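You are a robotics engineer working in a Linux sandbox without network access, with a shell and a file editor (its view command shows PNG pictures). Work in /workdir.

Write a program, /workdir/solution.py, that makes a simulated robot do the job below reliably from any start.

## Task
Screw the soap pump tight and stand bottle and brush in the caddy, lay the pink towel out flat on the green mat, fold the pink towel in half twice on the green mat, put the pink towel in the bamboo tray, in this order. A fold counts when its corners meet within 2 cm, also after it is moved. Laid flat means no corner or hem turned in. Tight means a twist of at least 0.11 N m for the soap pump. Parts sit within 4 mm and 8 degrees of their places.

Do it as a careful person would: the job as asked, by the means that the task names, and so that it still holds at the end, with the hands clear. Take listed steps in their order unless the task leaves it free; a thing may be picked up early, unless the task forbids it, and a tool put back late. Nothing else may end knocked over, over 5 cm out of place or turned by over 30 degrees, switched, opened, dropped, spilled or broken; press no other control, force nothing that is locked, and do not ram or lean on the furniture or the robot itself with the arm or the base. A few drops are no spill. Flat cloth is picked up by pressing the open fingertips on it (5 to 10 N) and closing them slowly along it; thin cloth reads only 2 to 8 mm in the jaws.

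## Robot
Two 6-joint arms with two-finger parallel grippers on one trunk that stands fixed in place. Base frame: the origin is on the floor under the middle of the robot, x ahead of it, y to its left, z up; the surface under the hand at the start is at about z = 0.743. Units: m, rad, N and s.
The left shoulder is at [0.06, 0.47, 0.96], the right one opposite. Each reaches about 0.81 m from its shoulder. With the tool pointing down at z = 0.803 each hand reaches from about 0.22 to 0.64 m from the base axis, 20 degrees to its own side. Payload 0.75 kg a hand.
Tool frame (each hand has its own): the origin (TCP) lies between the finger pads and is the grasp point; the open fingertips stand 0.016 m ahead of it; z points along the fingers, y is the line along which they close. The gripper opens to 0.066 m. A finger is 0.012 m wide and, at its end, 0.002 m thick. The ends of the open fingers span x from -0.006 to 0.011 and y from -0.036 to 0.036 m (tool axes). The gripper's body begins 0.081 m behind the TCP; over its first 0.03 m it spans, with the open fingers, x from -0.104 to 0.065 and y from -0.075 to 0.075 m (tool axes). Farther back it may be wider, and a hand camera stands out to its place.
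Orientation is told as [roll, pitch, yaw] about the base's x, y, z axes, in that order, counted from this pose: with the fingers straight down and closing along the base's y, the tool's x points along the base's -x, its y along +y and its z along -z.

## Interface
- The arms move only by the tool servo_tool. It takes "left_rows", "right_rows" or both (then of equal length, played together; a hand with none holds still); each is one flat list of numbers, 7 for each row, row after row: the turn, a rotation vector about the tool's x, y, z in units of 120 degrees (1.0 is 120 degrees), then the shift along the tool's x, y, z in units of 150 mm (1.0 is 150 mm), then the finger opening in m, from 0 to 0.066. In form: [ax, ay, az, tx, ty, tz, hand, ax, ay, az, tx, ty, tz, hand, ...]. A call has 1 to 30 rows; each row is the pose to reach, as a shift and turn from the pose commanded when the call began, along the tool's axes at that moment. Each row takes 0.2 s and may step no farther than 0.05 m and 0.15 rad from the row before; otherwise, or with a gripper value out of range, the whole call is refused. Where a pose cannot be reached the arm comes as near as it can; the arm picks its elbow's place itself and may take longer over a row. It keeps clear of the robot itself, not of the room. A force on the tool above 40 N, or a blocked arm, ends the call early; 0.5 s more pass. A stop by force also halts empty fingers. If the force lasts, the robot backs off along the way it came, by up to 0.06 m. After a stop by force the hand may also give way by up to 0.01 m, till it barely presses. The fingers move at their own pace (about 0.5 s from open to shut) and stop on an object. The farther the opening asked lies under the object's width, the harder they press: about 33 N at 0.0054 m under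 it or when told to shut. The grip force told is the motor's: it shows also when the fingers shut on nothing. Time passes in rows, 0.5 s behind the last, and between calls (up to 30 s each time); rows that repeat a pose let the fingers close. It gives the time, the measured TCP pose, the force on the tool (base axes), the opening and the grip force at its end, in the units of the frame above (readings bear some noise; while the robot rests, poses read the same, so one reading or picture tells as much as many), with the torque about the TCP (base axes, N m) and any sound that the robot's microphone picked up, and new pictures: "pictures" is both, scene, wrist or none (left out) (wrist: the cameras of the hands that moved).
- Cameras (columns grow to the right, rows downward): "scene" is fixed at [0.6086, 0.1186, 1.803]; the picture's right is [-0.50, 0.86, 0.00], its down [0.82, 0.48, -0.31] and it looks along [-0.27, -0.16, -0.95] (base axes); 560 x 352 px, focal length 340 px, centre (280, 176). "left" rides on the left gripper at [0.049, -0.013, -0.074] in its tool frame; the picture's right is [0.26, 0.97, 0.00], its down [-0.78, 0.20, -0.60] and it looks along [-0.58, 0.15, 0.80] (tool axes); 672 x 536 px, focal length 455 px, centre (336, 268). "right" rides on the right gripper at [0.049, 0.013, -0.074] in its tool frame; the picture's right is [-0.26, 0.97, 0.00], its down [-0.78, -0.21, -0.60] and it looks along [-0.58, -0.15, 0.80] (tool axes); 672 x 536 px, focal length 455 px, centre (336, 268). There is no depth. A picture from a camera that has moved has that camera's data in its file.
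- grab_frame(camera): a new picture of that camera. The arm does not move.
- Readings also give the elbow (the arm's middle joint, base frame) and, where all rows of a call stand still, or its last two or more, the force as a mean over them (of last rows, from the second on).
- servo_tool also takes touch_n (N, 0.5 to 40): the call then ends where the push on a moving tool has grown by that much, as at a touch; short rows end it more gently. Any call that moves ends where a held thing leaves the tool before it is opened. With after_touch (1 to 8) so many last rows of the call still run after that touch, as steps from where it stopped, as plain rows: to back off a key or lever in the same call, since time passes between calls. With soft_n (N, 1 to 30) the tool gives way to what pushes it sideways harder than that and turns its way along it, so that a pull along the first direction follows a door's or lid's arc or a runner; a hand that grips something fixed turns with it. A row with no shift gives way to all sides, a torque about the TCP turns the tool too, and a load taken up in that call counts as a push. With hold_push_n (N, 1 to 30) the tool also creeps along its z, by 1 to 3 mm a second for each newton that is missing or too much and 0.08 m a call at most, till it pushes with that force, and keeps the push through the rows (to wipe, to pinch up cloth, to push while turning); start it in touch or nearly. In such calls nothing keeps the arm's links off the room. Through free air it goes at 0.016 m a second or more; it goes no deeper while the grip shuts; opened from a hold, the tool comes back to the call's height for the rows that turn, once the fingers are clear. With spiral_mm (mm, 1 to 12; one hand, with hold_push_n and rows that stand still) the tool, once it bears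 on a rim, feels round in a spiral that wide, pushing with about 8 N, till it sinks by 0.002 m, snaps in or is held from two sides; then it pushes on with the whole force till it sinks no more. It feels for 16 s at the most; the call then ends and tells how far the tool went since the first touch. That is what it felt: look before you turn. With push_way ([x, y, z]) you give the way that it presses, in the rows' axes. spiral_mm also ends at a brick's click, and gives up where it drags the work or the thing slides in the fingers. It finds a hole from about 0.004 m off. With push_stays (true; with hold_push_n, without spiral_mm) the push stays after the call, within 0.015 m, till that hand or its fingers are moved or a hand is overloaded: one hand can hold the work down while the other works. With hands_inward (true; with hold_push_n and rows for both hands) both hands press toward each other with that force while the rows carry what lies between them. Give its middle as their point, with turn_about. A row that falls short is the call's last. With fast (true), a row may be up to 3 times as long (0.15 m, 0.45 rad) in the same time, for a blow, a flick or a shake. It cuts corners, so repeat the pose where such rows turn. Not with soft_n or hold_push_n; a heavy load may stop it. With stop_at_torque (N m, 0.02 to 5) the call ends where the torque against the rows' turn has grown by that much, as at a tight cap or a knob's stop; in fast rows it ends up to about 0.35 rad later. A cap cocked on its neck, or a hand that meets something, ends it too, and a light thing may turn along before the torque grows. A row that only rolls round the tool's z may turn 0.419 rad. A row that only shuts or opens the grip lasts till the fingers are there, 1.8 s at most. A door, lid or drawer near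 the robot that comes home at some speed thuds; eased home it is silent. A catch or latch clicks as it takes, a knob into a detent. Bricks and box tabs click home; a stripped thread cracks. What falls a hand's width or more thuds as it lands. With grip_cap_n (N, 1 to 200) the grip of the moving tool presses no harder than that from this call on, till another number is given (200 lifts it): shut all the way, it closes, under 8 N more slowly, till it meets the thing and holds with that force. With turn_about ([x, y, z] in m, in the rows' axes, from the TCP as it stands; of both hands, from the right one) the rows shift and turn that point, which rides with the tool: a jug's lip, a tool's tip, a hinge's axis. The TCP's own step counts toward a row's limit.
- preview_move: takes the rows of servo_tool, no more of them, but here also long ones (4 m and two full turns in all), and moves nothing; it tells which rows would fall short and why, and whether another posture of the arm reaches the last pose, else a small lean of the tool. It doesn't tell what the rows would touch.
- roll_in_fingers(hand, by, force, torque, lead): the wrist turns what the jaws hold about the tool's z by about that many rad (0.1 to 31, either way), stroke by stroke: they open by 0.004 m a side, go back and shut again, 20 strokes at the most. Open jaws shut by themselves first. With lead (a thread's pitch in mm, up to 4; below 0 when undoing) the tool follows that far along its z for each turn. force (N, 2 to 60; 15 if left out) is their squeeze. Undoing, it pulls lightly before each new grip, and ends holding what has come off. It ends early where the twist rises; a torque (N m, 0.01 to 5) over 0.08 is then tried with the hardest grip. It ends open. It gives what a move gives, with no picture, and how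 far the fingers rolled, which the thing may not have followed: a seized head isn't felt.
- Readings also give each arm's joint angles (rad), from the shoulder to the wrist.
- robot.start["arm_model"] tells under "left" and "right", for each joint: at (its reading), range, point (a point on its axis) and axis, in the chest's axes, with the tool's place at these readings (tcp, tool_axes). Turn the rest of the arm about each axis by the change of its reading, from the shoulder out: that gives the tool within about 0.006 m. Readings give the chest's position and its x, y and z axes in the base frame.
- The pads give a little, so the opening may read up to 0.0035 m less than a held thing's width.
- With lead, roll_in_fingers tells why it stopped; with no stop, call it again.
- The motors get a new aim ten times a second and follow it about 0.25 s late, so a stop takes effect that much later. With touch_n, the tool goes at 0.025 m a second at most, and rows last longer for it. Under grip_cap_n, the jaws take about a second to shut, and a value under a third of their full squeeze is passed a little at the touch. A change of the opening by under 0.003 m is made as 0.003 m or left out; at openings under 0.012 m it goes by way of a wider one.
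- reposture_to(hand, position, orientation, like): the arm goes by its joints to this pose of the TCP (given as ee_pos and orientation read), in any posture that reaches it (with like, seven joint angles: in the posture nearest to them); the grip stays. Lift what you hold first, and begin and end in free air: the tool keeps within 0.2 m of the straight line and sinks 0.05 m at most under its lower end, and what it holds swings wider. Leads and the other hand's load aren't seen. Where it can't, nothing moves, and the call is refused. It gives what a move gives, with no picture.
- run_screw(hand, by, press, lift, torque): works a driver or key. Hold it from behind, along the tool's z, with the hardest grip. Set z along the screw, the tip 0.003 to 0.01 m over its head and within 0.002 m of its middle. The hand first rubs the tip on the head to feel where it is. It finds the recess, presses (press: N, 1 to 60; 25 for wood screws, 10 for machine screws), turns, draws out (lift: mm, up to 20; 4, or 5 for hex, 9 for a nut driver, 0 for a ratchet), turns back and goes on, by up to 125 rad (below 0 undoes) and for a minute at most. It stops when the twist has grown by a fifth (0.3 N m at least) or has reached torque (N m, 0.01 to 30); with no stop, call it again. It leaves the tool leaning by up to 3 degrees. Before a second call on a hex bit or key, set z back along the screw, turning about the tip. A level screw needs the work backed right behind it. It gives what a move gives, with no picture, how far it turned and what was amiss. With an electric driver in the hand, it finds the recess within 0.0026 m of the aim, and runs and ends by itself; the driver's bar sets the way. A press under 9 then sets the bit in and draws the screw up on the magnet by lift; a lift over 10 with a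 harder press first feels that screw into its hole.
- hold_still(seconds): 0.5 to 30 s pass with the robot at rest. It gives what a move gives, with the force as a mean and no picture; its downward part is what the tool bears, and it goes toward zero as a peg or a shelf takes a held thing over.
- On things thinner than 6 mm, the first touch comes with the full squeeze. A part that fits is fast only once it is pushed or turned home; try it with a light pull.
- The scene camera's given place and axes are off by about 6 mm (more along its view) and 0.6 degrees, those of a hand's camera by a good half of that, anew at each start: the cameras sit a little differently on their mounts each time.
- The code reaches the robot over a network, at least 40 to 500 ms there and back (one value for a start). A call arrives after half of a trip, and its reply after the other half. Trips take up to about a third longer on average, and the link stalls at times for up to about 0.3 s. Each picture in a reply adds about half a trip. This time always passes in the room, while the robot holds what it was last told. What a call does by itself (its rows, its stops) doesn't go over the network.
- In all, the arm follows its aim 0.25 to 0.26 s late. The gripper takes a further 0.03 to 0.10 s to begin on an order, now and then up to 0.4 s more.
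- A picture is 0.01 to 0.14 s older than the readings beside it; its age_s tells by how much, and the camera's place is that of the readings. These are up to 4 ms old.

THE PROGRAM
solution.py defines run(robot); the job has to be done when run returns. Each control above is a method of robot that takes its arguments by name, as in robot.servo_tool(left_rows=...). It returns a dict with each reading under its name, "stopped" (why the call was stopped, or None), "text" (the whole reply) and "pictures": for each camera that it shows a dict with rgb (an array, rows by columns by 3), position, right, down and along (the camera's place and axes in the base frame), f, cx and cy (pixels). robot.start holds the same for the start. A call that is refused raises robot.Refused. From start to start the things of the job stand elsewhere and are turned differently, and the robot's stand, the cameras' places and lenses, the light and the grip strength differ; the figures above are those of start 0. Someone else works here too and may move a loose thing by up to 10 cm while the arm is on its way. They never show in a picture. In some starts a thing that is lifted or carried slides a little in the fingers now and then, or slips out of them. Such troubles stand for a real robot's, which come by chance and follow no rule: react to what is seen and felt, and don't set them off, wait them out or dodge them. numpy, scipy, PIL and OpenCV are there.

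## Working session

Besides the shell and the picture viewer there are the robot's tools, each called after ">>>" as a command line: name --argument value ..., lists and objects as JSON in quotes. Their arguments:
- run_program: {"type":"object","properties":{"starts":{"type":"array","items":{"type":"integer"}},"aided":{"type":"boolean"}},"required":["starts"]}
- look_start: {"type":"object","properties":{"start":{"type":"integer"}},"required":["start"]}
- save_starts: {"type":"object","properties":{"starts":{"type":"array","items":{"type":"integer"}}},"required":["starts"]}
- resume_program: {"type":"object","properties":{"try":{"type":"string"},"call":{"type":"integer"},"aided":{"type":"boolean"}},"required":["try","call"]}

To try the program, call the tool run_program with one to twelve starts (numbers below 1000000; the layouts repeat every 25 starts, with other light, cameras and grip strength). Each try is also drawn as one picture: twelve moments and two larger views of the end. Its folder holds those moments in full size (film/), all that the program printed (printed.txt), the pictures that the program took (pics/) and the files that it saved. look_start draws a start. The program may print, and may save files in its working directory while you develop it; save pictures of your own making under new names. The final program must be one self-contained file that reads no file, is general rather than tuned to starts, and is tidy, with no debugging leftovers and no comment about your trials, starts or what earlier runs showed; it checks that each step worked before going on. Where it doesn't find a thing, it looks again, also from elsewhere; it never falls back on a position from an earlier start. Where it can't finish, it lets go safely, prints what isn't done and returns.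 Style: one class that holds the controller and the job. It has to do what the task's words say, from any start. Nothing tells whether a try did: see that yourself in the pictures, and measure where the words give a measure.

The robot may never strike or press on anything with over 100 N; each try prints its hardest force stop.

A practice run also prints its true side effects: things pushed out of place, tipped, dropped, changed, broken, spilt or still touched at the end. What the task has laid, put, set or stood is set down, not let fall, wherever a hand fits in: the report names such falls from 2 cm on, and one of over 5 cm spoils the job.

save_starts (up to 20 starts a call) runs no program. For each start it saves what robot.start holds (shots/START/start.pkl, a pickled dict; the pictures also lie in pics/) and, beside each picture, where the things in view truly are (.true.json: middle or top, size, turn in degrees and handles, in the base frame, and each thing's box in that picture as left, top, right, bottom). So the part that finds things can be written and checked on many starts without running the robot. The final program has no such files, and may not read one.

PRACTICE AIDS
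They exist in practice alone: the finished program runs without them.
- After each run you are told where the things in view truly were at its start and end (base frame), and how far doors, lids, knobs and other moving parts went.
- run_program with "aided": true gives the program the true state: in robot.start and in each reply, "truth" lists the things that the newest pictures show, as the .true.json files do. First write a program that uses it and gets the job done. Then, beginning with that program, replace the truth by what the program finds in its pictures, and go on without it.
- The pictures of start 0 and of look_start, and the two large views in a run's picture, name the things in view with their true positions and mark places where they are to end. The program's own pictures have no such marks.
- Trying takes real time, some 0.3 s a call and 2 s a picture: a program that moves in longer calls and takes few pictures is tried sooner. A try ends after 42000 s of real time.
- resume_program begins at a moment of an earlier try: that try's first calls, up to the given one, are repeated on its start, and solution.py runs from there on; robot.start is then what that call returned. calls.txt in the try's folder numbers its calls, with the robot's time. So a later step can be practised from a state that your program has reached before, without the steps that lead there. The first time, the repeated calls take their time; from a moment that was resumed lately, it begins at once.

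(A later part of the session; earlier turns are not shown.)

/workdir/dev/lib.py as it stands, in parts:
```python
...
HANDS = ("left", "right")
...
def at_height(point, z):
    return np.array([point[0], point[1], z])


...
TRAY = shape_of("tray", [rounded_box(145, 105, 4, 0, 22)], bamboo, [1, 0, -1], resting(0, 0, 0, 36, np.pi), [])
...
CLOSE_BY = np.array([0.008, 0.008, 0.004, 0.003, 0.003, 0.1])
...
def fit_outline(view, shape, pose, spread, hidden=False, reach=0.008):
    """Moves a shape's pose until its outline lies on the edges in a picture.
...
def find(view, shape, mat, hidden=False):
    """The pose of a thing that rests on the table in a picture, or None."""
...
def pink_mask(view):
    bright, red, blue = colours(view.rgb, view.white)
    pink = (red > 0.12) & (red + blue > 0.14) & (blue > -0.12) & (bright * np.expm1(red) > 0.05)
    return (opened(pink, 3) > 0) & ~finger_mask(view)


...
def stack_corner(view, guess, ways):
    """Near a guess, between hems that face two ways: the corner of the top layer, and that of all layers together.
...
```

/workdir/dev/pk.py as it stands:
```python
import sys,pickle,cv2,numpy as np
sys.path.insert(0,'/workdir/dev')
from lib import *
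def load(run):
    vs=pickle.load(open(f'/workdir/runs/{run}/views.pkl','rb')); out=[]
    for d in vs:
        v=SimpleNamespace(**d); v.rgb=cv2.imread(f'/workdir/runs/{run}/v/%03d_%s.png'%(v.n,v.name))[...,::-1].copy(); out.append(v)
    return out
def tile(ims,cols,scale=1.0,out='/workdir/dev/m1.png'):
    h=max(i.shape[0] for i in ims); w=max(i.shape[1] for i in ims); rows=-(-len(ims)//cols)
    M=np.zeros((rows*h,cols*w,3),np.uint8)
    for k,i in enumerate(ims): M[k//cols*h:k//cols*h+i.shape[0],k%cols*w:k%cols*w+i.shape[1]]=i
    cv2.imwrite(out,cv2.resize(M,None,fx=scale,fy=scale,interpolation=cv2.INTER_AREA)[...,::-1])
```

```bash
cd /workdir/dev; cat > /tmp/k5.py <<'EOF'
import sys,glob; sys.path.insert(0,'/workdir/dev')
from pk import *
np.set_printoptions(precision=1,suppress=True)
ims=[]
for r in sorted(glob.glob('/workdir/runs/025_*')):
    if 'TRAY' not in open(r+'/log.txt').read(): continue
    V=load(r.split('/')[-1])
    for v in V:
        T={t['name']:t for t in (v.truth or [])}
        if 'pink towel' not in T or 'bamboo tray' not in T: continue
        C=np.array(T['pink towel']['own_corners'])
        if not (C[:,1].max()<-.33 and C[:,2].max()<.785 and np.ptp(C[:,0])<.05): continue
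        if v.name=='right' and v.position[2]>1.05:
            C=C[np.argsort(C[:,2])]; ways=np.array([[1.,0,0],[0,-1,0]])
            try:
                top,outer=stack_corner(v,at_height(C.mean(0),.764),ways); print(r[-3:],v.n,'top err',1000*(top-C[3])[:2],'seen',1000*ways@(outer-top),'true',1000*((C[:3]-C[3])@ways.T).max(0))
            except RuntimeError as e: print(r[-3:],v.n,e)
            im=v.rgb.copy(); im[pink_mask(v)]//=2; ims.append(im)
        if v.name=='scene' and all(v.pose[h][0][2]>1.04 for h in HANDS):
            p=(at_height(np.array(T['bamboo tray']['centre']),.74),np.eye(3))
            pose,q=fit_outline(v,TRAY,p,CLOSE_BY); g=find(v,TRAY,v.mat); print('   scene',v.n,'q %.2f'%q,1000*(pose[0]-p[0]),g and 1000*(g[0]-p[0]))
tile(ims,4,.5)
EOF
python3 /tmp/k5.py
```

```text
   scene 121 q 0.70 [ 4.4 -0.6 -0.1] None
   scene 122 q 0.71 [ 4.2 -0.6 -0.1] None
   scene 123 q 0.72 [ 4.1 -0.6 -0.1] None
102 124 top err [10.3 12.2] seen [0.  8.7] true [ -4. -18.]
   scene 125 q 0.70 [ 4.3 -0.6 -0.1] None
   scene 126 q 0.72 [ 4.1 -0.6 -0.1] None
102 127 top err [-1.2  7. ] seen [0. 0.] true [ -4. -18.]
   scene 122 q 0.71 [ 0.8 -3.8  0.2] None
   scene 123 q 0.71 [ 0.9 -3.7  0.2] [  0.9 -10.9  -0. ]
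   scene 124 q 0.72 [ 0.9 -3.7  0.2] None
104 125 top err [ -3.2 -15.6] seen [17.2  0.4] true [16.  8.]
   scene 126 q 0.78 [ 0.9 -3.7  0.2] None
   scene 127 q 0.73 [ 0.8 -3.7  0.2] None
104 128 top err [ 10.7 -17.4] seen [6.4 0. ] true [16.  8.]
   scene 135 q 0.97 [ 0.7 -1.7 -0.5] None
   scene 136 q 0.97 [ 0.7 -1.8 -0.5] None
   scene 137 q 0.97 [ 0.7 -1.7 -0.5] None
119 138 top err [ -1.2 -18.3] seen [4.6 0.5] true [ 1. 14.]
   scene 139 q 0.97 [ 0.6 -1.7 -0.6] None
   scene 140 q 0.97 [ 0.6 -1.7 -0.6] None
119 141 top err [ -1.8 -19.5] seen [8. 0.] true [ 1. 14.]
   scene 139 q 0.72 [ 4.8 -0.9 -0.4] None
   scene 140 q 0.75 [ 4.8 -0.9 -0.4] None
   scene 141 q 0.73 [ 4.7 -0.9 -0.4] None
120 142 top err [ 5.4 -3.1] seen [6.1 0. ] true [-6.  5.]
   scene 143 q 0.76 [ 4.5 -0.8 -0.3] None
   scene 144 q 0.77 [ 4.7 -0.9 -0.4] None
120 145 top err [16.6  1.3] seen [4.7 8.7] true [-6.  5.]
   scene 127 q 0.93 [ 1.7 -1.1 -0.2] None
   scene 128 q 0.92 [ 1.7 -1.1 -0.2] None
   scene 129 q 0.91 [ 1.7 -1.1 -0.2] None
122 130 top err [-3.5 -0.4] seen [8.9 0.2] true [-2. -2.]
   scene 131 q 0.93 [ 1.7 -1.1 -0.2] None
   scene 132 q 0.93 [ 1.7 -1.1 -0.2] None
122 133 top err [2.4 0.5] seen [7.7 1.4] true [-2. -2.]
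   scene 157 q 0.55 [ 4.9 -1.8 -0.2] None
   scene 158 q 0.56 [ 4.9 -1.7 -0.2] None
   scene 159 q 0.56 [ 4.9 -1.8 -0.2] None
123 160 top err [11.4  2.2] seen [0.9 1.2] true [ 3. -2.]
   scene 113 q 0.95 [ 2.1 -4.3  0.3] None
   scene 114 q 0.95 [ 2.1 -4.3  0.3] None
   scene 115 q 0.95 [ 2.1 -4.3  0.2] None
124 116 top err [-12.7  -6.2] seen [0.  2.3] true [-12. -13.]
   scene 117 q 0.96 [ 2.1 -4.3  0.3] None
   scene 118 q 0.96 [ 2.1 -4.3  0.2] None
124 119 top err [-11.2  -0. ] seen [0.  9.2] true [-12. -13.]
```

View /workdir/dev/m1.png

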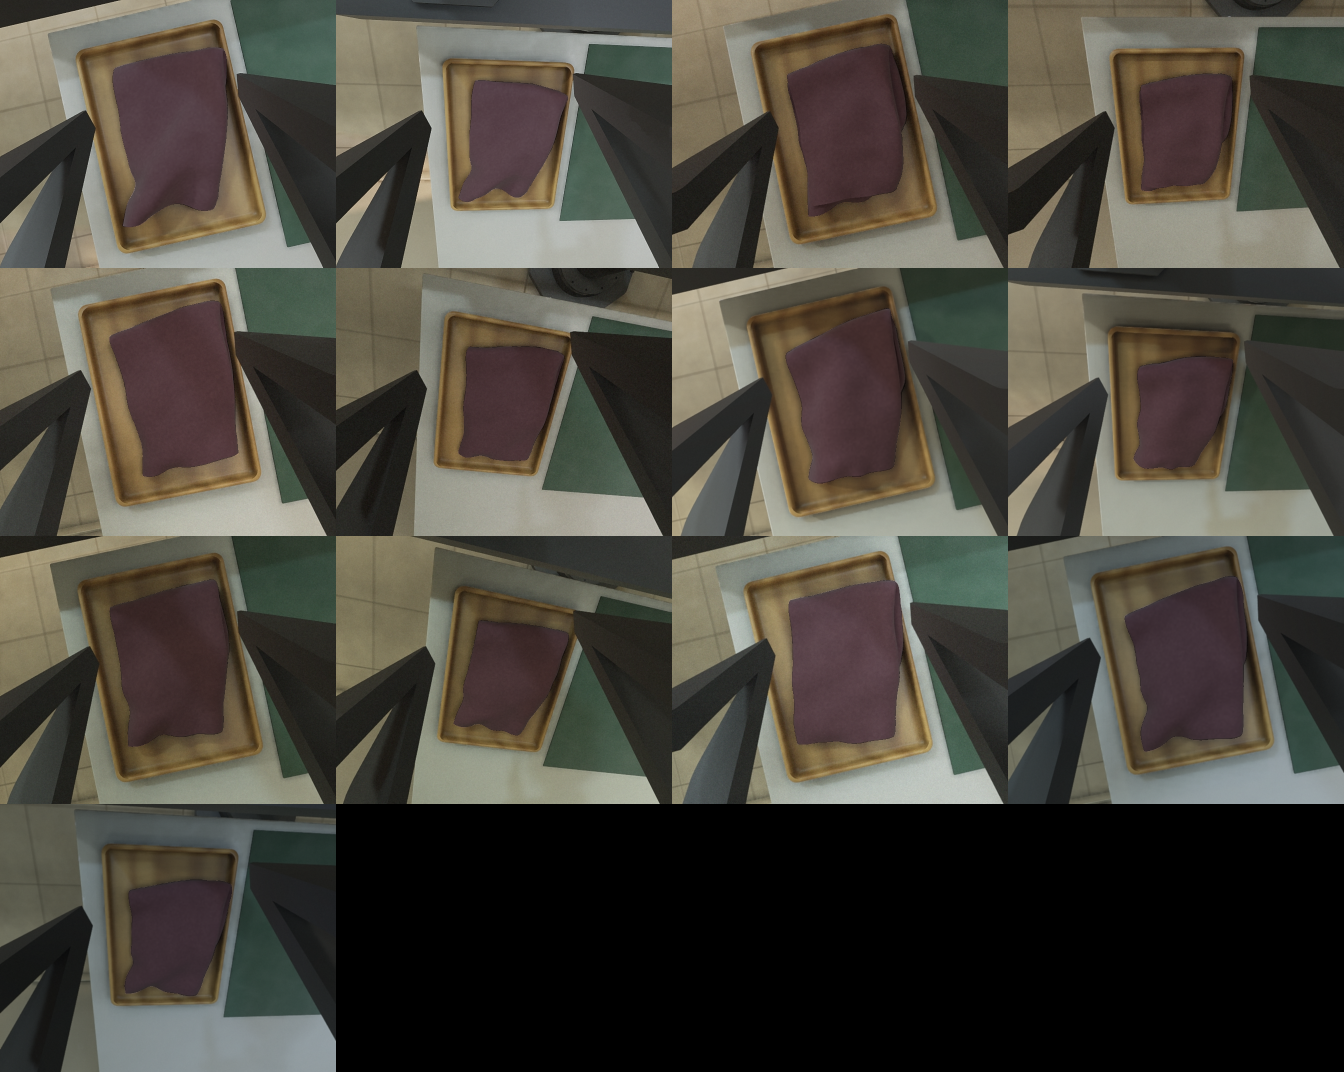

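```bash
cd /workdir; wc -l solution.py dev/src/*.py; tail -60 solution.py; python3 -c "import ast;ast.parse(open('solution.py').read())"
```

```text
  2128 solution.py
   302 dev/src/a_head.py
   239 dev/src/b_things.py
   160 dev/src/c_cloth.py
   336 dev/src/j_motion.py
   447 dev/src/m_things.py
   524 dev/src/p_towel.py
     4 dev/src/z_run.py
  4140 total
        self.say('mat',self.mat)
    def tw(self):
        t=self.truth('pink towel')
        if t: self.say('TOWEL',np.int32(mm(t['own_corners'])).tolist(),t['lies_open'],t['top_z'],'tips',[np.int32(mm(self.pose(h)[0]+self.pose(h)[1]@FINGERTIP)).tolist() for h in HANDS],[float(mm(self.width(h))) for h in HANDS])
        return t
    def mark(self,name):
        t=self.truth('pink towel')
        if t: self.say('@'+name,[np.round(mm(t['own_corners']),1).tolist(),{h:mm(self.pose(h)[0]+self.pose(h)[1]@FINGERTIP).tolist() for h in HANDS},{h:float(mm(self.width(h))) for h in HANDS}])
    def true_pose(self,shape):
        t=self.truths.get({'brush':'nail brush','caddy':'stone caddy',FILLED.name:'stone caddy','tray':'bamboo tray',DISPENSER.name:'soap bottle'}.get(shape.name,shape.name))
        return t
    def seen(self,shape,pose,quality=None,before=None):
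        t=self.true_pose(shape)
        if pose is None: self.say('  see',shape.name,'NONE'); return
        c=placed(pose,np.array({'soap pump':[.0055,0,.0215],'caddy':[0,0,.017],FILLED.name:[0,0,.017],'brush':[0,0,.033],'tray':[0,0,.011]}.get(shape.name,[0,0,.054])))
        self.say('  see',shape.name,mm(pose[0]).tolist(),'tilt %.0f'%np.degrees(np.arccos(np.clip(pose[1][2,2],-1,1))),'err',t and mm(c-t['centre']).tolist(),'' if quality is None else 'q %.2f'%quality,'' if before is None else 'moved %s'%mm(pose[0]-before[0]).tolist())
    def truth_line(self,*shapes):
        if not self.truths: return
        self.look('left'); self.say('  true',*[(s.name[-5:],np.int32(mm(t['centre'])).tolist(),t['yaw'],t['tilt']) for s in shapes for t in [self.true_pose(s)] if t],'F',self.reading['left_contact_force'],'T',self.reading['left_ft_torque'])
    def option(self,name,*values):
        v=values[OPTIONS.get(name,lambda n,c:0)(self.variant,self.cycle)%len(values)]; self.say('option',name,v); return v
    def pushing(self): return self.variant%3!=2
    def tail(self):
        return ' | '.join(l for l in self.reading['text'].split('\n') if not l.startswith(('left_','right_','chest','time_s','truth')))[:500]
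    def done(self): pickle.dump(self.lags,open('lags.pkl','wb'))
    order=None
    def note_flat(self):
        t=self.truth('pink towel')
        if t:
            C=np.array(t['own_corners']); self.order=[int(np.argmax(C[:,:2]@w)) for w in ([-1,-1],[1,-1],[1,1],[-1,1])]
            self.say('FLAT',t['lies_open'],self.laid_by); self.say('order',self.order); self.mark('flat')
        self.state('flat%d'%self.cycle)
    def report(self,name):
        t=self.truth('pink towel')
        if not t or not self.order: return
        C=np.array(t['own_corners'])[self.order]; D=norm(C[:,None,:2]-C[:,:2])
        if name=='FOLD1': self.say(name,np.int32(mm([C[2]-C[3],C[1]-C[0]])).tolist())
        else: self.say(name,mm(D.max()),np.int32(mm(C-C[0])).tolist())
    def fold_long(self,*a):
        try: return super().fold_long(*a)
        finally: self.report('FOLD1'); self.state('fold1_%d'%self.cycle)
    def fold_across(self,*a):
        try: self.corner=super().fold_across(*a); return self.corner
        finally: self.report('FOLD2'); self.state('fold2_%d'%self.cycle)
    def stow(self,*a):
        try: return super().stow(*a)
        finally: self.report('TRAY')
    def trouble(self,e):
        import traceback
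        self.say('RETRY',repr(e),[f.name for f in traceback.extract_tb(e.__traceback__)][1:]); self.tw()
        if self.steps_done>=3: self.cycle+=1
    def side_looks(self,top):
        try: self.say('side'); self.watch('right',top,.22,.95,1.5)
        except RuntimeError: pass
Failure=RuntimeError
def run(robot):
    j=Dev(robot); j.cap=7000
    j.how=[(0.,200),(-.28,200),(0.,10),(-.28,10)][j.variant%4]; j.say('STACK',j.how)
    try: j.work()
    except TimeUp: j.say('TIMEUP')
```

>>> run_program --starts '[213,214,215,216,217,218,219,220,221,222,223,224]' --aided true

```text
start 213: the program ran to its end; ended at 837 s after 629 calls; force stops 0; side effects: none; picture: runs/027_start213/film.png
truly, at the start (base frame, m): stone caddy middle [0.299, 0.344, 0.757], turned -98.0 degrees; soap bottle middle [0.508, 0.331, 0.794], turned -138.0 degrees; nail brush middle [0.358, 0.471, 0.773], turned -120.0 degrees; soap pump middle [0.426, 0.366, 0.753], turned -118.0 degrees; pink towel middle [0.607, -0.299, 0.767], its own corners [[0.617, -0.376, 0.743], [0.676, -0.296, 0.743], [0.623, -0.164, 0.743], [0.613, -0.357, 0.795]], 19% lying open; green mat top [0.38, -0.005, 0.743], turned -90.0 degrees; towel tray top [0.37, -0.395, 0.746], turned -90.0 degrees; bamboo tray middle [0.37, -0.395, 0.751], turned -90.0 degrees
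truly, at the end (base frame, m): stone caddy middle [0.299, 0.344, 0.757], turned -98.0 degrees; soap bottle middle [0.329, 0.34, 0.804], turned 102.0 degrees; nail brush middle [0.264, 0.348, 0.783], turned -134.0 degrees; soap pump middle [0.328, 0.334, 0.867], turned -8.0 degrees; pink towel middle [0.367, -0.386, 0.762], its own corners [[0.467, -0.461, 0.768], [0.466, -0.458, 0.775], [0.465, -0.461, 0.754], [0.464, -0.462, 0.759]], 23% lying open; green mat top [0.38, -0.005, 0.743], turned -90.0 degrees; towel tray top [0.37, -0.395, 0.746], turned -90.0 degrees; bamboo tray middle [0.37, -0.395, 0.751], turned -90.0 degrees; teal t-shirt middle [0.436, 0.72, 0.742], its own corners (two of the hem, then the upper outer ends) [[0.205, 0.553, 0.742], [0.205, 0.886, 0.742], [0.551, 0.972, 0.743], [0.551, 0.468, 0.743]], the middle of its top edge [0.639, 0.72, 0.742], 100% lying open
[  0.0 r   0] STACK (-0.28, 200)
[201.0 r 652] RETRY RuntimeError('the soap pump does not go into its place') ['screw_on_pump', 'put_on_pump', 'seat']
Attempt 1 to screw the soap pump tight failed: the soap pump does not go into its place.
[721.2 r4276] FLAT 0.97 -1
[743.7 r4444] FOLD1 [[-5, -18, 19], [11, -4, 20]]
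[777.7 r4686] FOLD2 15.0 [[0, 0, 0], [9, -4, 8], [6, -3, 13], [15, 0, 26]]
[836.3 r5198] TRAY 4.5 [[0, 0, 0], [-1, -1, 5], [2, 0, 14], [1, 3, 21]]
The job is done.

start 214: the program ran to its end; ended at 148 s after 107 calls; force stops 0; side effects: none; picture: runs/027_start214/film.png
truly, at the start (base frame, m): stone caddy middle [0.34, 0.373, 0.757], turned -91.0 degrees; soap bottle middle [0.708, 0.299, 0.794], turned -145.0 degrees; nail brush middle [0.279, 0.478, 0.773], turned -62.0 degrees; soap pump middle [0.469, 0.407, 0.753], turned -52.0 degrees; pink towel middle [0.629, -0.246, 0.768], its own corners [[0.637, -0.324, 0.743], [0.69, -0.237, 0.743], [0.624, -0.107, 0.744], [0.676, -0.242, 0.811]], 18% lying open; green mat top [0.43, 0.045, 0.743], turned -90.0 degrees; towel tray top [0.42, -0.345, 0.746], turned -90.0 degrees; bamboo tray middle [0.42, -0.345, 0.751], turned -90.0 degrees
truly, at the end (base frame, m): stone caddy middle [0.34, 0.373, 0.757], turned -91.0 degrees; soap bottle middle [0.311, 0.027, 0.797], turned 173.0 degrees; nail brush middle [0.279, 0.478, 0.773], turned -62.0 degrees; soap pump middle [0.412, 0.032, 0.764], turned 122.0 degrees; pink towel middle [0.629, -0.246, 0.768], its own corners [[0.637, -0.324, 0.743], [0.69, -0.237, 0.743], [0.624, -0.107, 0.744], [0.676, -0.242, 0.811]], 18% lying open; green mat top [0.43, 0.045, 0.743], turned -90.0 degrees; towel tray top [0.42, -0.345, 0.746], turned -90.0 degrees; teal t-shirt middle [0.487, 0.77, 0.742], its own corners (two of the hem, then the upper outer ends) [[0.255, 0.603, 0.742], [0.255, 0.936, 0.742], [0.602, 1.022, 0.743], [0.601, 0.517, 0.743]], the middle of its top edge [0.689, 0.77, 0.742], 100% lying open; bamboo tray middle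 [0.42, -0.345, 0.751], turned -90.0 degrees
[  0.0 r   0] STACK (0.0, 10)
[120.4 r 347] RETRY RuntimeError('there is no room to hold the soap pump') ['screw_on_pump', 'put_on_pump', 'take', '<lambda>', 'collar_grip']
Attempt 1 to screw the soap pump tight failed: there is no room to hold the soap pump.
[125.7 r 361] RETRY RuntimeError('there is no room to hold the soap pump') ['screw_on_pump', 'put_on_pump', 'take', '<lambda>', 'collar_grip']
Attempt 2 to screw the soap pump tight failed: there is no room to hold the soap pump.
[130.9 r 376] RETRY RuntimeError('there is no room to hold the soap pump') ['screw_on_pump', 'put_on_pump', 'take', '<lambda>', 'collar_grip']
Attempt 3 to screw the soap pump tight failed: there is no room to hold the soap pump.
[136.1 r 389] RETRY RuntimeError('there is no room to hold the soap pump') ['screw_on_pump', 'put_on_pump', 'take', '<lambda>', 'collar_grip']
Attempt 4 to screw the soap pump tight failed: there is no room to hold the soap pump.
Stopped: 4 attempts have failed. Not done: screw the soap pump tight; stand the bottle in the caddy; stand the brush in the caddy; lay the towel out flat; fold the towel twice; put the towel in the tray.

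start 215: the program ran to its end; ended at 1004 s after 617 calls; force stops 0; side effects: guest towel is still touched; picture: runs/027_start215/film.png
truly, at the start (base frame, m): stone caddy middle [0.314, 0.31, 0.757], turned -91.0 degrees; soap bottle middle [0.529, 0.332, 0.794], turned -32.0 degrees; nail brush middle [0.412, 0.398, 0.773], turned -82.0 degrees; soap pump middle [0.426, 0.317, 0.753], turned 54.0 degrees; pink towel middle [0.634, -0.312, 0.767], its own corners [[0.642, -0.394, 0.743], [0.7, -0.311, 0.743], [0.638, -0.162, 0.743], [0.681, -0.355, 0.808]], 19% lying open; green mat top [0.38, -0.005, 0.743], turned -90.0 degrees; towel tray top [0.37, -0.395, 0.746], turned -90.0 degrees; bamboo tray middle [0.37, -0.395, 0.751], turned -90.0 degrees
truly, at the end (base frame, m): stone caddy middle [0.314, 0.31, 0.757], turned -91.0 degrees; soap bottle middle [0.344, 0.31, 0.804], turned -172.0 degrees; nail brush middle [0.279, 0.311, 0.783], turned 41.0 degrees; soap pump middle [0.344, 0.315, 0.867], turned -179.0 degrees; pink towel middle [0.326, 0.027, 0.759], its own corners [[0.26, -0.084, 0.746], [0.251, -0.072, 0.759], [0.271, -0.085, 0.76], [0.287, -0.076, 0.778]], 26% lying open; towel tray top [0.37, -0.395, 0.746], turned -90.0 degrees; bamboo tray middle [0.37, -0.395, 0.751], turned -90.0 degrees; teal t-shirt middle [0.436, 0.72, 0.742], its own corners (two of the hem, then the upper outer ends) [[0.205, 0.553, 0.742], [0.205, 0.886, 0.742], [0.551, 0.972, 0.743], [0.551, 0.468, 0.743]], the middle of its top edge [0.639, 0.72, 0.742], 100% lying open
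[  0.0 r   0] STACK (-0.28, 10)
[448.4 r2157] FLAT 0.97 -1
[471.5 r2298] FOLD1 [[-5, -6, 10], [-1, -6, 16]]
[506.7 r2533] FOLD2 16.8 [[0, 0, 0], [-3, -4, 6], [5, -16, 14], [5, -3, 22]]
[554.9 r2910] TRAY 23.7 [[0, 0, 0], [14, 9, 11], [21, 11, 14], [6, 16, 30]]
[554.9 r2910] RETRY RuntimeError('the corners of the folded towel have shifted') ['put_towel_away', 'stow', 'stow', 'check_stowed']
Attempt 1 to put the towel in the tray failed: the corners of the folded towel have shifted.
[763.3 r5081] RETRY RuntimeError('the towel slipped from the fingers') ['put_towel_away', 'spread_towel', 'shake_out', 'take_diagonal', 'side_by_side']
Attempt 2 to lay the towel out flat failed: the towel slipped from the fingers.
[913.7 r6454] FLAT 0.98 1
[937.8 r6607] FOLD1 [[-15, -16, 16], [-10, 11, 16]]
[973.2 r6818] FOLD2 28.2 [[0, 0, 0], [-11, 12, 12], [5, 1, 18], [17, 9, 25]]
[973.2 r6818] RETRY RuntimeError('the corners of the folded towel lie 29 mm apart') ['put_towel_away', 'fold_across', 'fold_across', 'check_fold']
Attempt 3 to fold the towel twice failed: the corners of the folded towel lie 29 mm apart.
[1003.5 r7016] TIMEUP

start 216: the program ran to its end; ended at 938 s after 586 calls; force stops 0; side effects: none; picture: runs/027_start216/film.png
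truly, at the start (base frame, m): stone caddy middle [0.307, 0.307, 0.757], turned 81.0 degrees; soap bottle middle [0.473, 0.308, 0.794], turned -139.0 degrees; nail brush middle [0.44, 0.415, 0.773], turned 90.0 degrees; soap pump middle [0.333, 0.4, 0.753], turned -29.0 degrees; pink towel middle [0.633, -0.321, 0.767], its own corners [[0.627, -0.395, 0.743], [0.703, -0.323, 0.743], [0.656, -0.184, 0.743], [0.689, -0.375, 0.798]], 19% lying open; green mat top [0.38, -0.005, 0.743], turned -90.0 degrees; towel tray top [0.37, -0.395, 0.746], turned -90.0 degrees
truly, at the end (base frame, m): stone caddy middle [0.307, 0.307, 0.757], turned 81.0 degrees; soap bottle middle [0.279, 0.311, 0.804], turned -135.0 degrees; nail brush middle [0.342, 0.301, 0.783], turned -67.0 degrees; soap pump middle [0.278, 0.306, 0.867], turned -11.0 degrees; pink towel middle [0.361, -0.384, 0.761], its own corners [[0.476, -0.449, 0.756], [0.47, -0.445, 0.769], [0.459, -0.447, 0.752], [0.468, -0.444, 0.754]], 24% lying open; green mat top [0.38, -0.005, 0.743], turned -90.0 degrees; towel tray top [0.37, -0.395, 0.746], turned -90.0 degrees; bamboo tray middle [0.37, -0.395, 0.751], turned -90.0 degrees; teal t-shirt middle [0.437, 0.72, 0.742], its own corners (two of the hem, then the upper outer ends) [[0.205, 0.553, 0.742], [0.205, 0.886, 0.742], [0.551, 0.972, 0.743], [0.551, 0.467, 0.743]], the middle of its top edge [0.639, 0.72, 0.742], 100% lying open
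[  0.0 r   0] STACK (0.0, 200)
[480.6 r2202] FLAT 0.97 -1
[505.1 r2357] FOLD1 [[17, -3, 17], [12, -1, 23]]
[541.4 r2571] FOLD2 22.6 [[0, 0, 0], [7, -1, 10], [15, -7, 18], [-1, 9, 26]]
[597.3 r2926] TRAY 296.7 [[0, 0, 0], [-19, 63, 9], [-89, 283, -18], [-101, 201, -18]]
[597.3 r2926] RETRY RuntimeError('the towel does not lie folded within the tray') ['put_towel_away', 'stow', 'stow', 'check_stowed']
Attempt 1 to put the towel in the tray failed: the towel does not lie folded within the tray.
[742.8 r4198] RETRY RuntimeError("the towel's corners could not be picked up") ['put_towel_away', 'spread_towel', 'lay_again', 'lift_edge']
Attempt 2 to lay the towel out flat failed: the towel's corners could not be picked up.
[818.5 r4717] FLAT 0.99 -1
[842.6 r4902] FOLD1 [[0, -10, 20], [-2, -5, 15]]
[879.0 r5152] FOLD2 11.7 [[0, 0, 0], [-4, -5, 6], [-6, -10, 11], [-4, 0, 24]]
[936.8 r5632] TRAY 17.1 [[0, 0, 0], [9, 3, 2], [17, -2, 4], [11, 2, 17]]
The job is done.

start 217: the program ran to its end; ended at 568 s after 455 calls; force stops 0; side effects: none; picture: runs/027_start217/film.png
truly, at the start (base frame, m): stone caddy middle [0.285, 0.326, 0.757], turned -92.0 degrees; soap bottle middle [0.431, 0.406, 0.794], turned 30.0 degrees; nail brush middle [0.274, 0.441, 0.773], turned 152.0 degrees; soap pump middle [0.542, 0.303, 0.753], turned 37.0 degrees; pink towel middle [0.683, -0.228, 0.766], its own corners [[0.681, -0.305, 0.743], [0.757, -0.234, 0.743], [0.709, -0.09, 0.743], [0.727, -0.267, 0.814]], 20% lying open; green mat top [0.38, -0.005, 0.743], turned -90.0 degrees; towel tray top [0.37, -0.395, 0.746], turned -90.0 degrees; bamboo tray middle [0.37, -0.395, 0.751], turned -90.0 degrees
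truly, at the end (base frame, m): stone caddy middle [0.285, 0.326, 0.757], turned -92.0 degrees; soap bottle middle [0.316, 0.325, 0.804], turned -100.0 degrees; nail brush middle [0.248, 0.327, 0.783], turned 139.0 degrees; soap pump middle [0.316, 0.32, 0.867], turned -1.0 degrees; pink towel middle [0.356, -0.394, 0.765], its own corners [[0.453, -0.465, 0.779], [0.449, -0.457, 0.789], [0.458, -0.473, 0.76], [0.451, -0.47, 0.767]], 22% lying open; green mat top [0.38, -0.005, 0.743], turned -90.0 degrees; towel tray top [0.373, -0.408, 0.746], turned -94.0 degrees; bamboo tray middle [0.373, -0.408, 0.751], turned -94.0 degrees; teal t-shirt middle [0.437, 0.72, 0.742], its own corners (two of the hem, then the upper outer ends) [[0.205, 0.553, 0.742], [0.205, 0.886, 0.742], [0.551, 0.972, 0.743], [0.551, 0.467, 0.743]], the middle of its top edge [0.639, 0.72, 0.742], 100% lying open
[  0.0 r   0] STACK (-0.28, 200)
[462.9 r2304] FLAT 0.98 -1
[486.9 r2459] FOLD1 [[3, -8, 19], [5, 4, 20]]
[519.9 r2701] FOLD2 5.8 [[0, 0, 0], [1, 4, 7], [3, 0, 13], [3, 5, 22]]
[567.6 r2998] TRAY 18.4 [[0, 0, 0], [-7, 3, 7], [-5, 8, 19], [-9, 16, 29]]
The job is done.

start 218: the program ran to its end; ended at 951 s after 613 calls; force stops 0; side effects: guest towel is still touched; picture: runs/027_start218/film.png
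truly, at the start (base frame, m): stone caddy middle [0.345, 0.356, 0.757], turned -90.0 degrees; soap bottle middle [0.676, 0.25, 0.794], turned 120.0 degrees; nail brush middle [0.333, 0.453, 0.773], turned -26.0 degrees; soap pump middle [0.52, 0.427, 0.753], turned -47.0 degrees; pink towel middle [0.667, -0.233, 0.768], its own corners [[0.648, -0.311, 0.743], [0.733, -0.251, 0.743], [0.711, -0.102, 0.743], [0.715, -0.249, 0.802]], 18% lying open; green mat top [0.43, 0.045, 0.743], turned -90.0 degrees; towel tray top [0.42, -0.345, 0.746], turned -90.0 degrees; bamboo tray middle [0.42, -0.345, 0.751], turned -90.0 degrees
truly, at the end (base frame, m): stone caddy middle [0.346, 0.356, 0.757], turned -90.0 degrees; soap bottle middle [0.375, 0.356, 0.804], turned 23.0 degrees; nail brush middle [0.31, 0.357, 0.783], turned 12.0 degrees; soap pump middle [0.376, 0.351, 0.867], turned 4.0 degrees; pink towel middle [0.367, 0.091, 1.273], its own corners [[0.354, 0.023, 1.049], [0.308, 0.148, 1.114], [0.356, 0.139, 1.432], [0.426, 0.097, 1.278]], 9% lying open; green mat top [0.43, 0.045, 0.743], turned -90.0 degrees; towel tray top [0.421, -0.344, 0.746], turned -90.0 degrees
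[  0.0 r   0] STACK (0.0, 10)
[477.5 r2528] FLAT 0.99 1
[500.1 r2688] FOLD1 [[-16, -11, 13], [8, -5, 14]]
[533.7 r2904] FOLD2 18.7 [[0, 0, 0], [9, -3, 7], [4, -7, 13], [18, -5, 23]]
[578.8 r3225] TRAY 18.4 [[0, 0, 0], [1, 13, 2], [10, 10, 5], [7, 17, 15]]
[578.8 r3225] RETRY RuntimeError('the corners of the folded towel have shifted') ['put_towel_away', 'stow', 'stow', 'check_stowed']
Attempt 1 to put the towel in the tray failed: the corners of the folded towel have shifted.
[746.9 r5072] RETRY RuntimeError('the towel slipped from the fingers') ['put_towel_away', 'spread_towel', 'shake_out', 'take_diagonal', 'side_by_side']
Attempt 2 to lay the towel out flat failed: the towel slipped from the fingers.
[821.9 r5695] RETRY RuntimeError('the towel slipped from the fingers') ['put_towel_away', 'spread_towel', 'shake_out', 'take_diagonal', 'side_by_side']
Attempt 3 to lay the towel out flat failed: the towel slipped from the fingers.
[951.1 r7050] TIMEUP

start 219: the program ran to its end; ended at 145 s after 118 calls; force stops 0; side effects: none; picture: runs/027_start219/film.png
truly, at the start (base frame, m): stone caddy middle [0.343, 0.373, 0.757], turned -104.0 degrees; soap bottle middle [0.567, 0.356, 0.794], turned 103.0 degrees; nail brush middle [0.479, 0.4, 0.773], turned -144.0 degrees; soap pump middle [0.664, 0.331, 0.753], turned 89.0 degrees; pink towel middle [0.655, -0.254, 0.768], its own corners [[0.643, -0.334, 0.743], [0.724, -0.27, 0.743], [0.697, -0.122, 0.743], [0.691, -0.294, 0.807]], 18% lying open; green mat top [0.43, 0.045, 0.743], turned -90.0 degrees; towel tray top [0.42, -0.345, 0.746], turned -90.0 degrees; bamboo tray middle [0.42, -0.345, 0.751], turned -90.0 degrees
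truly, at the end (base frame, m): stone caddy middle [0.343, 0.373, 0.757], turned -104.0 degrees; soap bottle middle [0.514, 0.261, 0.768], turned -174.0 degrees; nail brush middle [0.479, 0.4, 0.773], turned -144.0 degrees; soap pump middle [0.664, 0.331, 0.753], turned 89.0 degrees; pink towel middle [0.655, -0.254, 0.768], its own corners [[0.643, -0.334, 0.743], [0.724, -0.27, 0.743], [0.697, -0.122, 0.743], [0.691, -0.294, 0.807]], 18% lying open; green mat top [0.43, 0.045, 0.743], turned -90.0 degrees; towel tray top [0.42, -0.345, 0.746], turned -90.0 degrees; bamboo tray middle [0.42, -0.345, 0.751], turned -90.0 degrees; teal t-shirt middle [0.487, 0.77, 0.742], its own corners (two of the hem, then the upper outer ends) [[0.255, 0.603, 0.742], [0.255, 0.936, 0.742], [0.602, 1.022, 0.743], [0.601, 0.517, 0.743]], the middle of its top edge [0.689, 0.77, 0.742], 100% lying open
[  0.0 r   0] STACK (-0.28, 10)
[ 49.6 r 147] RETRY RuntimeError('the soap bottle slipped from the fingers') ['screw_on_pump', 'put_on_pump', 'fetch_bottle', 'put_down', 'carry', 'check_hold']
Attempt 1 to screw the soap pump tight failed: the soap bottle slipped from the fingers.
[ 79.6 r 223] RETRY RuntimeError('the soap bottle was not found') ['screw_on_pump', 'put_on_pump', 'locate']
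Attempt 2 to screw the soap pump tight failed: the soap bottle was not found.
[105.7 r 296] RETRY RuntimeError('the soap bottle was not found') ['screw_on_pump', 'put_on_pump', 'locate']
Attempt 3 to screw the soap pump tight failed: the soap bottle was not found.
[132.6 r 361] RETRY RuntimeError('the soap bottle was not found') ['screw_on_pump', 'put_on_pump', 'locate']
Attempt 4 to screw the soap pump tight failed: the soap bottle was not found.
Stopped: 4 attempts have failed. Not done: screw the soap pump tight; stand the bottle in the caddy; stand the brush in the caddy; lay the towel out flat; fold the towel twice; put the towel in the tray.

start 220: the program ran to its end; ended at 1098 s after 778 calls; force stops 0; side effects: guest towel is still touched; picture: runs/027_start220/film.png
truly, at the start (base frame, m): stone caddy middle [0.278, 0.308, 0.757], turned -91.0 degrees; soap bottle middle [0.511, 0.362, 0.794], turned 86.0 degrees; nail brush middle [0.461, 0.289, 0.773], turned 165.0 degrees; soap pump middle [0.405, 0.4, 0.753], turned -11.0 degrees; pink towel middle [0.57, -0.314, 0.768], its own corners [[0.571, -0.39, 0.743], [0.637, -0.315, 0.743], [0.592, -0.172, 0.743], [0.602, -0.286, 0.804]], 19% lying open; green mat top [0.38, -0.005, 0.743], turned -90.0 degrees; towel tray top [0.37, -0.395, 0.746], turned -90.0 degrees; bamboo tray middle [0.37, -0.395, 0.751], turned -90.0 degrees
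truly, at the end (base frame, m): stone caddy middle [0.278, 0.308, 0.757], turned -91.0 degrees; nail brush middle [0.242, 0.308, 0.783], turned -168.0 degrees; pink towel middle [0.488, -0.059, 1.29], its own corners [[0.567, -0.039, 1.209], [0.491, 0.028, 1.329], [0.545, -0.066, 1.17], [0.562, -0.035, 1.196]], 13% lying open; green mat top [0.38, -0.005, 0.743], turned -90.0 degrees
[  0.0 r   0] STACK (0.0, 200)
[184.8 r 591] RETRY RuntimeError('the soap pump does not go into its place') ['screw_on_pump', 'put_on_pump', 'seat']
Attempt 1 to screw the soap pump tight failed: the soap pump does not go into its place.
[579.5 r2802] FLAT 0.98 1
[596.7 r2903] FOLD1 [[288, -2, 0], [294, 8, -1]]
[596.7 r2903] RETRY RuntimeError("the towel's corners could not be picked up") ['put_towel_away', 'fold_long', 'fold_long', 'lift_edge']
Attempt 1 to fold the towel twice failed: the towel's corners could not be picked up.
[610.8 r2935] FLAT 0.99 1
[633.1 r3069] FOLD1 [[-21, -17, 13], [11, -5, 19]]
[667.2 r3273] FOLD2 25.5 [[0, 0, 0], [8, -6, 12], [4, 1, 16], [25, 5, 30]]
[667.2 r3273] RETRY RuntimeError('the corners of the folded towel lie 30 mm apart') ['put_towel_away', 'fold_across', 'fold_across', 'check_fold']
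Attempt 2 to fold the towel twice failed: the corners of the folded towel lie 30 mm apart.
[844.3 r4916] FLAT 0.98 -1
[866.6 r5084] FOLD1 [[-2, -9, 18], [-1, 5, 6]]
[899.9 r5331] FOLD2 13.0 [[0, 0, 0], [-2, 2, 5], [-1, 2, 12], [5, 12, 28]]
[949.5 r5745] TRAY 20.0 [[0, 0, 0], [-3, -14, 6], [-2, -12, 12], [-16, -12, 19]]
[949.5 r5745] RETRY RuntimeError('the corners of the folded towel have shifted') ['put_towel_away', 'stow', 'stow', 'check_stowed']
Attempt 3 to put the towel in the tray failed: the corners of the folded towel have shifted.
[1096.7 r7418] RETRY RuntimeError('the towel could not be moved') ['put_towel_away', 'spread_towel', 'shake_out', 'take_diagonal', 'take_lowest_corner', 'carry_cloth']
Attempt 4 to lay the towel out flat failed: the towel could not be moved.
[1098.0 r7439] TIMEUP

start 221: the program ran to its end; ended at 602 s after 398 calls; force stops 0; side effects: none; picture: runs/027_start221/film.png
truly, at the start (base frame, m): stone caddy middle [0.3, 0.315, 0.757], turned -90.0 degrees; soap bottle middle [0.506, 0.377, 0.794], turned -5.0 degrees; nail brush middle [0.311, 0.402, 0.773], turned 138.0 degrees; soap pump middle [0.431, 0.367, 0.753], turned -26.0 degrees; pink towel middle [0.601, -0.303, 0.768], its own corners [[0.599, -0.38, 0.743], [0.673, -0.305, 0.743], [0.609, -0.157, 0.743], [0.649, -0.348, 0.814]], 19% lying open; green mat top [0.38, -0.005, 0.743], turned -90.0 degrees; towel tray top [0.37, -0.395, 0.746], turned -90.0 degrees; bamboo tray middle [0.37, -0.395, 0.751], turned -90.0 degrees
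truly, at the end (base frame, m): stone caddy middle [0.3, 0.315, 0.757], turned -90.0 degrees; soap bottle middle [0.33, 0.314, 0.804], turned -113.0 degrees; nail brush middle [0.265, 0.314, 0.783], turned -168.0 degrees; soap pump middle [0.33, 0.309, 0.867], turned 1.0 degrees; pink towel middle [0.347, -0.378, 0.764], its own corners [[0.455, -0.455, 0.772], [0.466, -0.457, 0.762], [0.458, -0.457, 0.753], [0.286, -0.406, 0.755]], 24% lying open; green mat top [0.38, -0.005, 0.743], turned -90.0 degrees; towel tray top [0.37, -0.395, 0.746], turned -90.0 degrees; bamboo tray middle [0.37, -0.395, 0.751], turned -90.0 degrees; teal t-shirt middle [0.436, 0.72, 0.742], its own corners (two of the hem, then the upper outer ends) [[0.205, 0.553, 0.742], [0.205, 0.886, 0.742], [0.551, 0.972, 0.743], [0.551, 0.468, 0.743]], the middle of its top edge [0.639, 0.72, 0.742], 100% lying open
[  0.0 r   0] STACK (-0.28, 200)
[480.3 r2268] FLAT 0.99 -1
[504.9 r2432] FOLD1 [[1, -3, 14], [-9, 3, 15]]
[541.8 r2670] FOLD2 15.3 [[0, 0, 0], [-11, 2, 5], [-6, -7, 13], [-9, 8, 22]]
[600.8 r3069] TRAY 187.1 [[0, 0, 0], [172, -51, -2], [180, -51, 7], [169, -49, 17]]
The job is done.

start 222: the program ran to its end; ended at 842 s after 569 calls; force stops 1, the hardest at 42 N; side effects: none; picture: runs/027_start222/film.png
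truly, at the start (base frame, m): stone caddy middle [0.329, 0.428, 0.757], turned -113.0 degrees; soap bottle middle [0.46, 0.36, 0.794], turned -74.0 degrees; nail brush middle [0.576, 0.469, 0.773], turned 123.0 degrees; soap pump middle [0.565, 0.376, 0.753], turned 47.0 degrees; pink towel middle [0.564, -0.245, 0.768], its own corners [[0.531, -0.343, 0.743], [0.627, -0.268, 0.743], [0.642, -0.131, 0.743], [0.533, -0.315, 0.799]], 20% lying open; green mat top [0.38, 0.045, 0.743], turned -90.0 degrees; towel tray top [0.37, -0.345, 0.746], turned -90.0 degrees; bamboo tray middle [0.37, -0.345, 0.751], turned -90.0 degrees
truly, at the end (base frame, m): stone caddy middle [0.329, 0.428, 0.757], turned -114.0 degrees; soap bottle middle [0.357, 0.416, 0.804], turned -29.0 degrees; nail brush middle [0.296, 0.443, 0.783], turned 101.0 degrees; soap pump middle [0.359, 0.421, 0.867], turned 153.0 degrees; pink towel middle [0.351, -0.332, 0.762], its own corners [[0.462, -0.396, 0.753], [0.456, -0.389, 0.761], [0.457, -0.394, 0.771], [0.456, -0.401, 0.772]], 24% lying open; green mat top [0.38, 0.045, 0.743], turned -90.0 degrees; towel tray top [0.37, -0.345, 0.746], turned -90.0 degrees; teal t-shirt middle [0.437, 0.77, 0.742], its own corners (two of the hem, then the upper outer ends) [[0.205, 0.603, 0.742], [0.205, 0.936, 0.742], [0.552, 1.022, 0.743], [0.551, 0.517, 0.743]], the middle of its top edge [0.639, 0.77, 0.742], 100% lying open; bamboo tray middle [0.37, -0.345, 0.751], turned -90.0 degrees
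[  0.0 r   0] STACK (0.0, 10)
[507.8 r2378] FLAT 0.98 -1
[532.1 r2528] FOLD1 [[-1, -7, 13], [-6, 7, 5]]
[568.1 r2783] FOLD2 21.5 [[0, 0, 0], [-8, 7, 4], [0, -13, 9], [-2, 8, 26]]
[568.1 r2783] RETRY RuntimeError('the corners of the folded towel lie 24 mm apart') ['put_towel_away', 'fold_across', 'fold_across', 'check_fold']
Attempt 1 to fold the towel twice failed: the corners of the folded towel lie 24 mm apart.
[721.9 r4008] FLAT 0.98 1
[746.0 r4173] FOLD1 [[2, -6, 17], [0, 7, 14]]
[781.9 r4436] FOLD2 8.1 [[0, 0, 0], [-1, 8, 7], [1, 3, 15], [-1, 8, 25]]
[841.2 r4918] TRAY 12.0 [[0, 0, 0], [-6, 7, 8], [-5, 2, 18], [-6, -5, 19]]
The job is done.

start 223: the program ran to its end; ended at 620 s after 402 calls; force stops 0; side effects: none; picture: runs/027_start223/film.png
truly, at the start (base frame, m): stone caddy middle [0.286, 0.34, 0.757], turned -96.0 degrees; soap bottle middle [0.619, 0.305, 0.794], turned 113.0 degrees; nail brush middle [0.402, 0.315, 0.773], turned -81.0 degrees; soap pump middle [0.335, 0.436, 0.753], turned 169.0 degrees; pink towel middle [0.663, -0.271, 0.767], its own corners [[0.645, -0.342, 0.743], [0.729, -0.286, 0.743], [0.704, -0.137, 0.743], [0.686, -0.329, 0.802]], 19% lying open; green mat top [0.38, -0.005, 0.743], turned -90.0 degrees; towel tray top [0.37, -0.395, 0.746], turned -90.0 degrees; bamboo tray middle [0.37, -0.395, 0.751], turned -90.0 degrees
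truly, at the end (base frame, m): stone caddy middle [0.286, 0.34, 0.757], turned -96.0 degrees; soap bottle middle [0.316, 0.336, 0.804], turned 41.0 degrees; nail brush middle [0.25, 0.343, 0.783], turned 43.0 degrees; soap pump middle [0.315, 0.331, 0.867], turned -9.0 degrees; pink towel middle [0.351, -0.38, 0.762], its own corners [[0.453, -0.441, 0.78], [0.461, -0.44, 0.775], [0.454, -0.45, 0.764], [0.459, -0.442, 0.749]], 24% lying open; green mat top [0.38, -0.005, 0.743], turned -90.0 degrees; towel tray top [0.37, -0.395, 0.746], turned -90.0 degrees; teal t-shirt middle [0.436, 0.72, 0.742], its own corners (two of the hem, then the upper outer ends) [[0.205, 0.553, 0.742], [0.205, 0.886, 0.742], [0.551, 0.972, 0.743], [0.551, 0.468, 0.743]], the middle of its top edge [0.639, 0.72, 0.742], 100% lying open; bamboo tray middle [0.37, -0.395, 0.751], turned -90.0 degrees
[  0.0 r   0] STACK (-0.28, 10)
[497.6 r2321] FLAT 0.97 -1
[524.0 r2494] FOLD1 [[0, -7, 4], [2, 0, 19]]
[561.6 r2765] FOLD2 16.1 [[0, 0, 0], [-1, 1, 8], [7, -13, 18], [4, 2, 20]]
[618.7 r3111] TRAY 12.2 [[0, 0, 0], [-5, -8, 15], [2, 2, 26], [-6, 1, 31]]
The job is done.

start 224: the program ran to its end; ended at 1053 s after 611 calls; force stops 0; side effects: guest towel is still touched; picture: runs/027_start224/film.png
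truly, at the start (base frame, m): stone caddy middle [0.308, 0.333, 0.757], turned -87.0 degrees; soap bottle middle [0.494, 0.311, 0.794], turned 67.0 degrees; nail brush middle [0.317, 0.457, 0.773], turned -175.0 degrees; soap pump middle [0.513, 0.395, 0.753], turned -130.0 degrees; pink towel middle [0.578, -0.33, 0.767], its own corners [[0.568, -0.404, 0.743], [0.65, -0.347, 0.743], [0.613, -0.194, 0.743], [0.468, -0.317, 0.75]], 21% lying open; green mat top [0.38, -0.005, 0.743], turned -90.0 degrees; towel tray top [0.37, -0.395, 0.746], turned -90.0 degrees; bamboo tray middle [0.37, -0.395, 0.751], turned -90.0 degrees
truly, at the end (base frame, m): stone caddy middle [0.308, 0.333, 0.757], turned -86.0 degrees; soap bottle middle [0.339, 0.335, 0.804], turned -32.0 degrees; nail brush middle [0.273, 0.331, 0.783], turned -173.0 degrees; soap pump middle [0.339, 0.33, 0.867], turned 4.0 degrees; pink towel middle [0.369, -0.005, 0.983], its own corners [[0.331, -0.119, 0.845], [0.349, -0.169, 1.116], [0.313, 0.122, 0.875], [0.353, 0.162, 1.127]], 24% lying open; bamboo tray middle [0.37, -0.395, 0.751], turned -90.0 degrees
[  0.0 r   0] STACK (0.0, 200)
[537.9 r2442] FLAT 1.0 -1
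[565.3 r2615] FOLD1 [[-7, -12, 13], [4, -13, 6]]
[605.4 r2928] FOLD2 21.6 [[0, 0, 0], [2, -4, 5], [-5, -21, 4], [13, -9, 26]]
[605.4 r2928] RETRY RuntimeError('the corners of the folded towel lie 22 mm apart') ['put_towel_away', 'fold_across', 'fold_across', 'check_fold']
Attempt 1 to fold the towel twice failed: the corners of the folded towel lie 22 mm apart.
[926.9 r6047] FLAT 0.99 -1
[953.3 r6264] FOLD1 [[0, -15, 20], [24, -10, 24]]
[953.3 r6264] RETRY RuntimeError('the corners of the folded towel lie 39 mm apart') ['put_towel_away', 'fold_long', 'fold_long', 'check_fold']
Attempt 2 to fold the towel twice failed: the corners of the folded towel lie 39 mm apart.
[1053.2 r7022] TIMEUP
```

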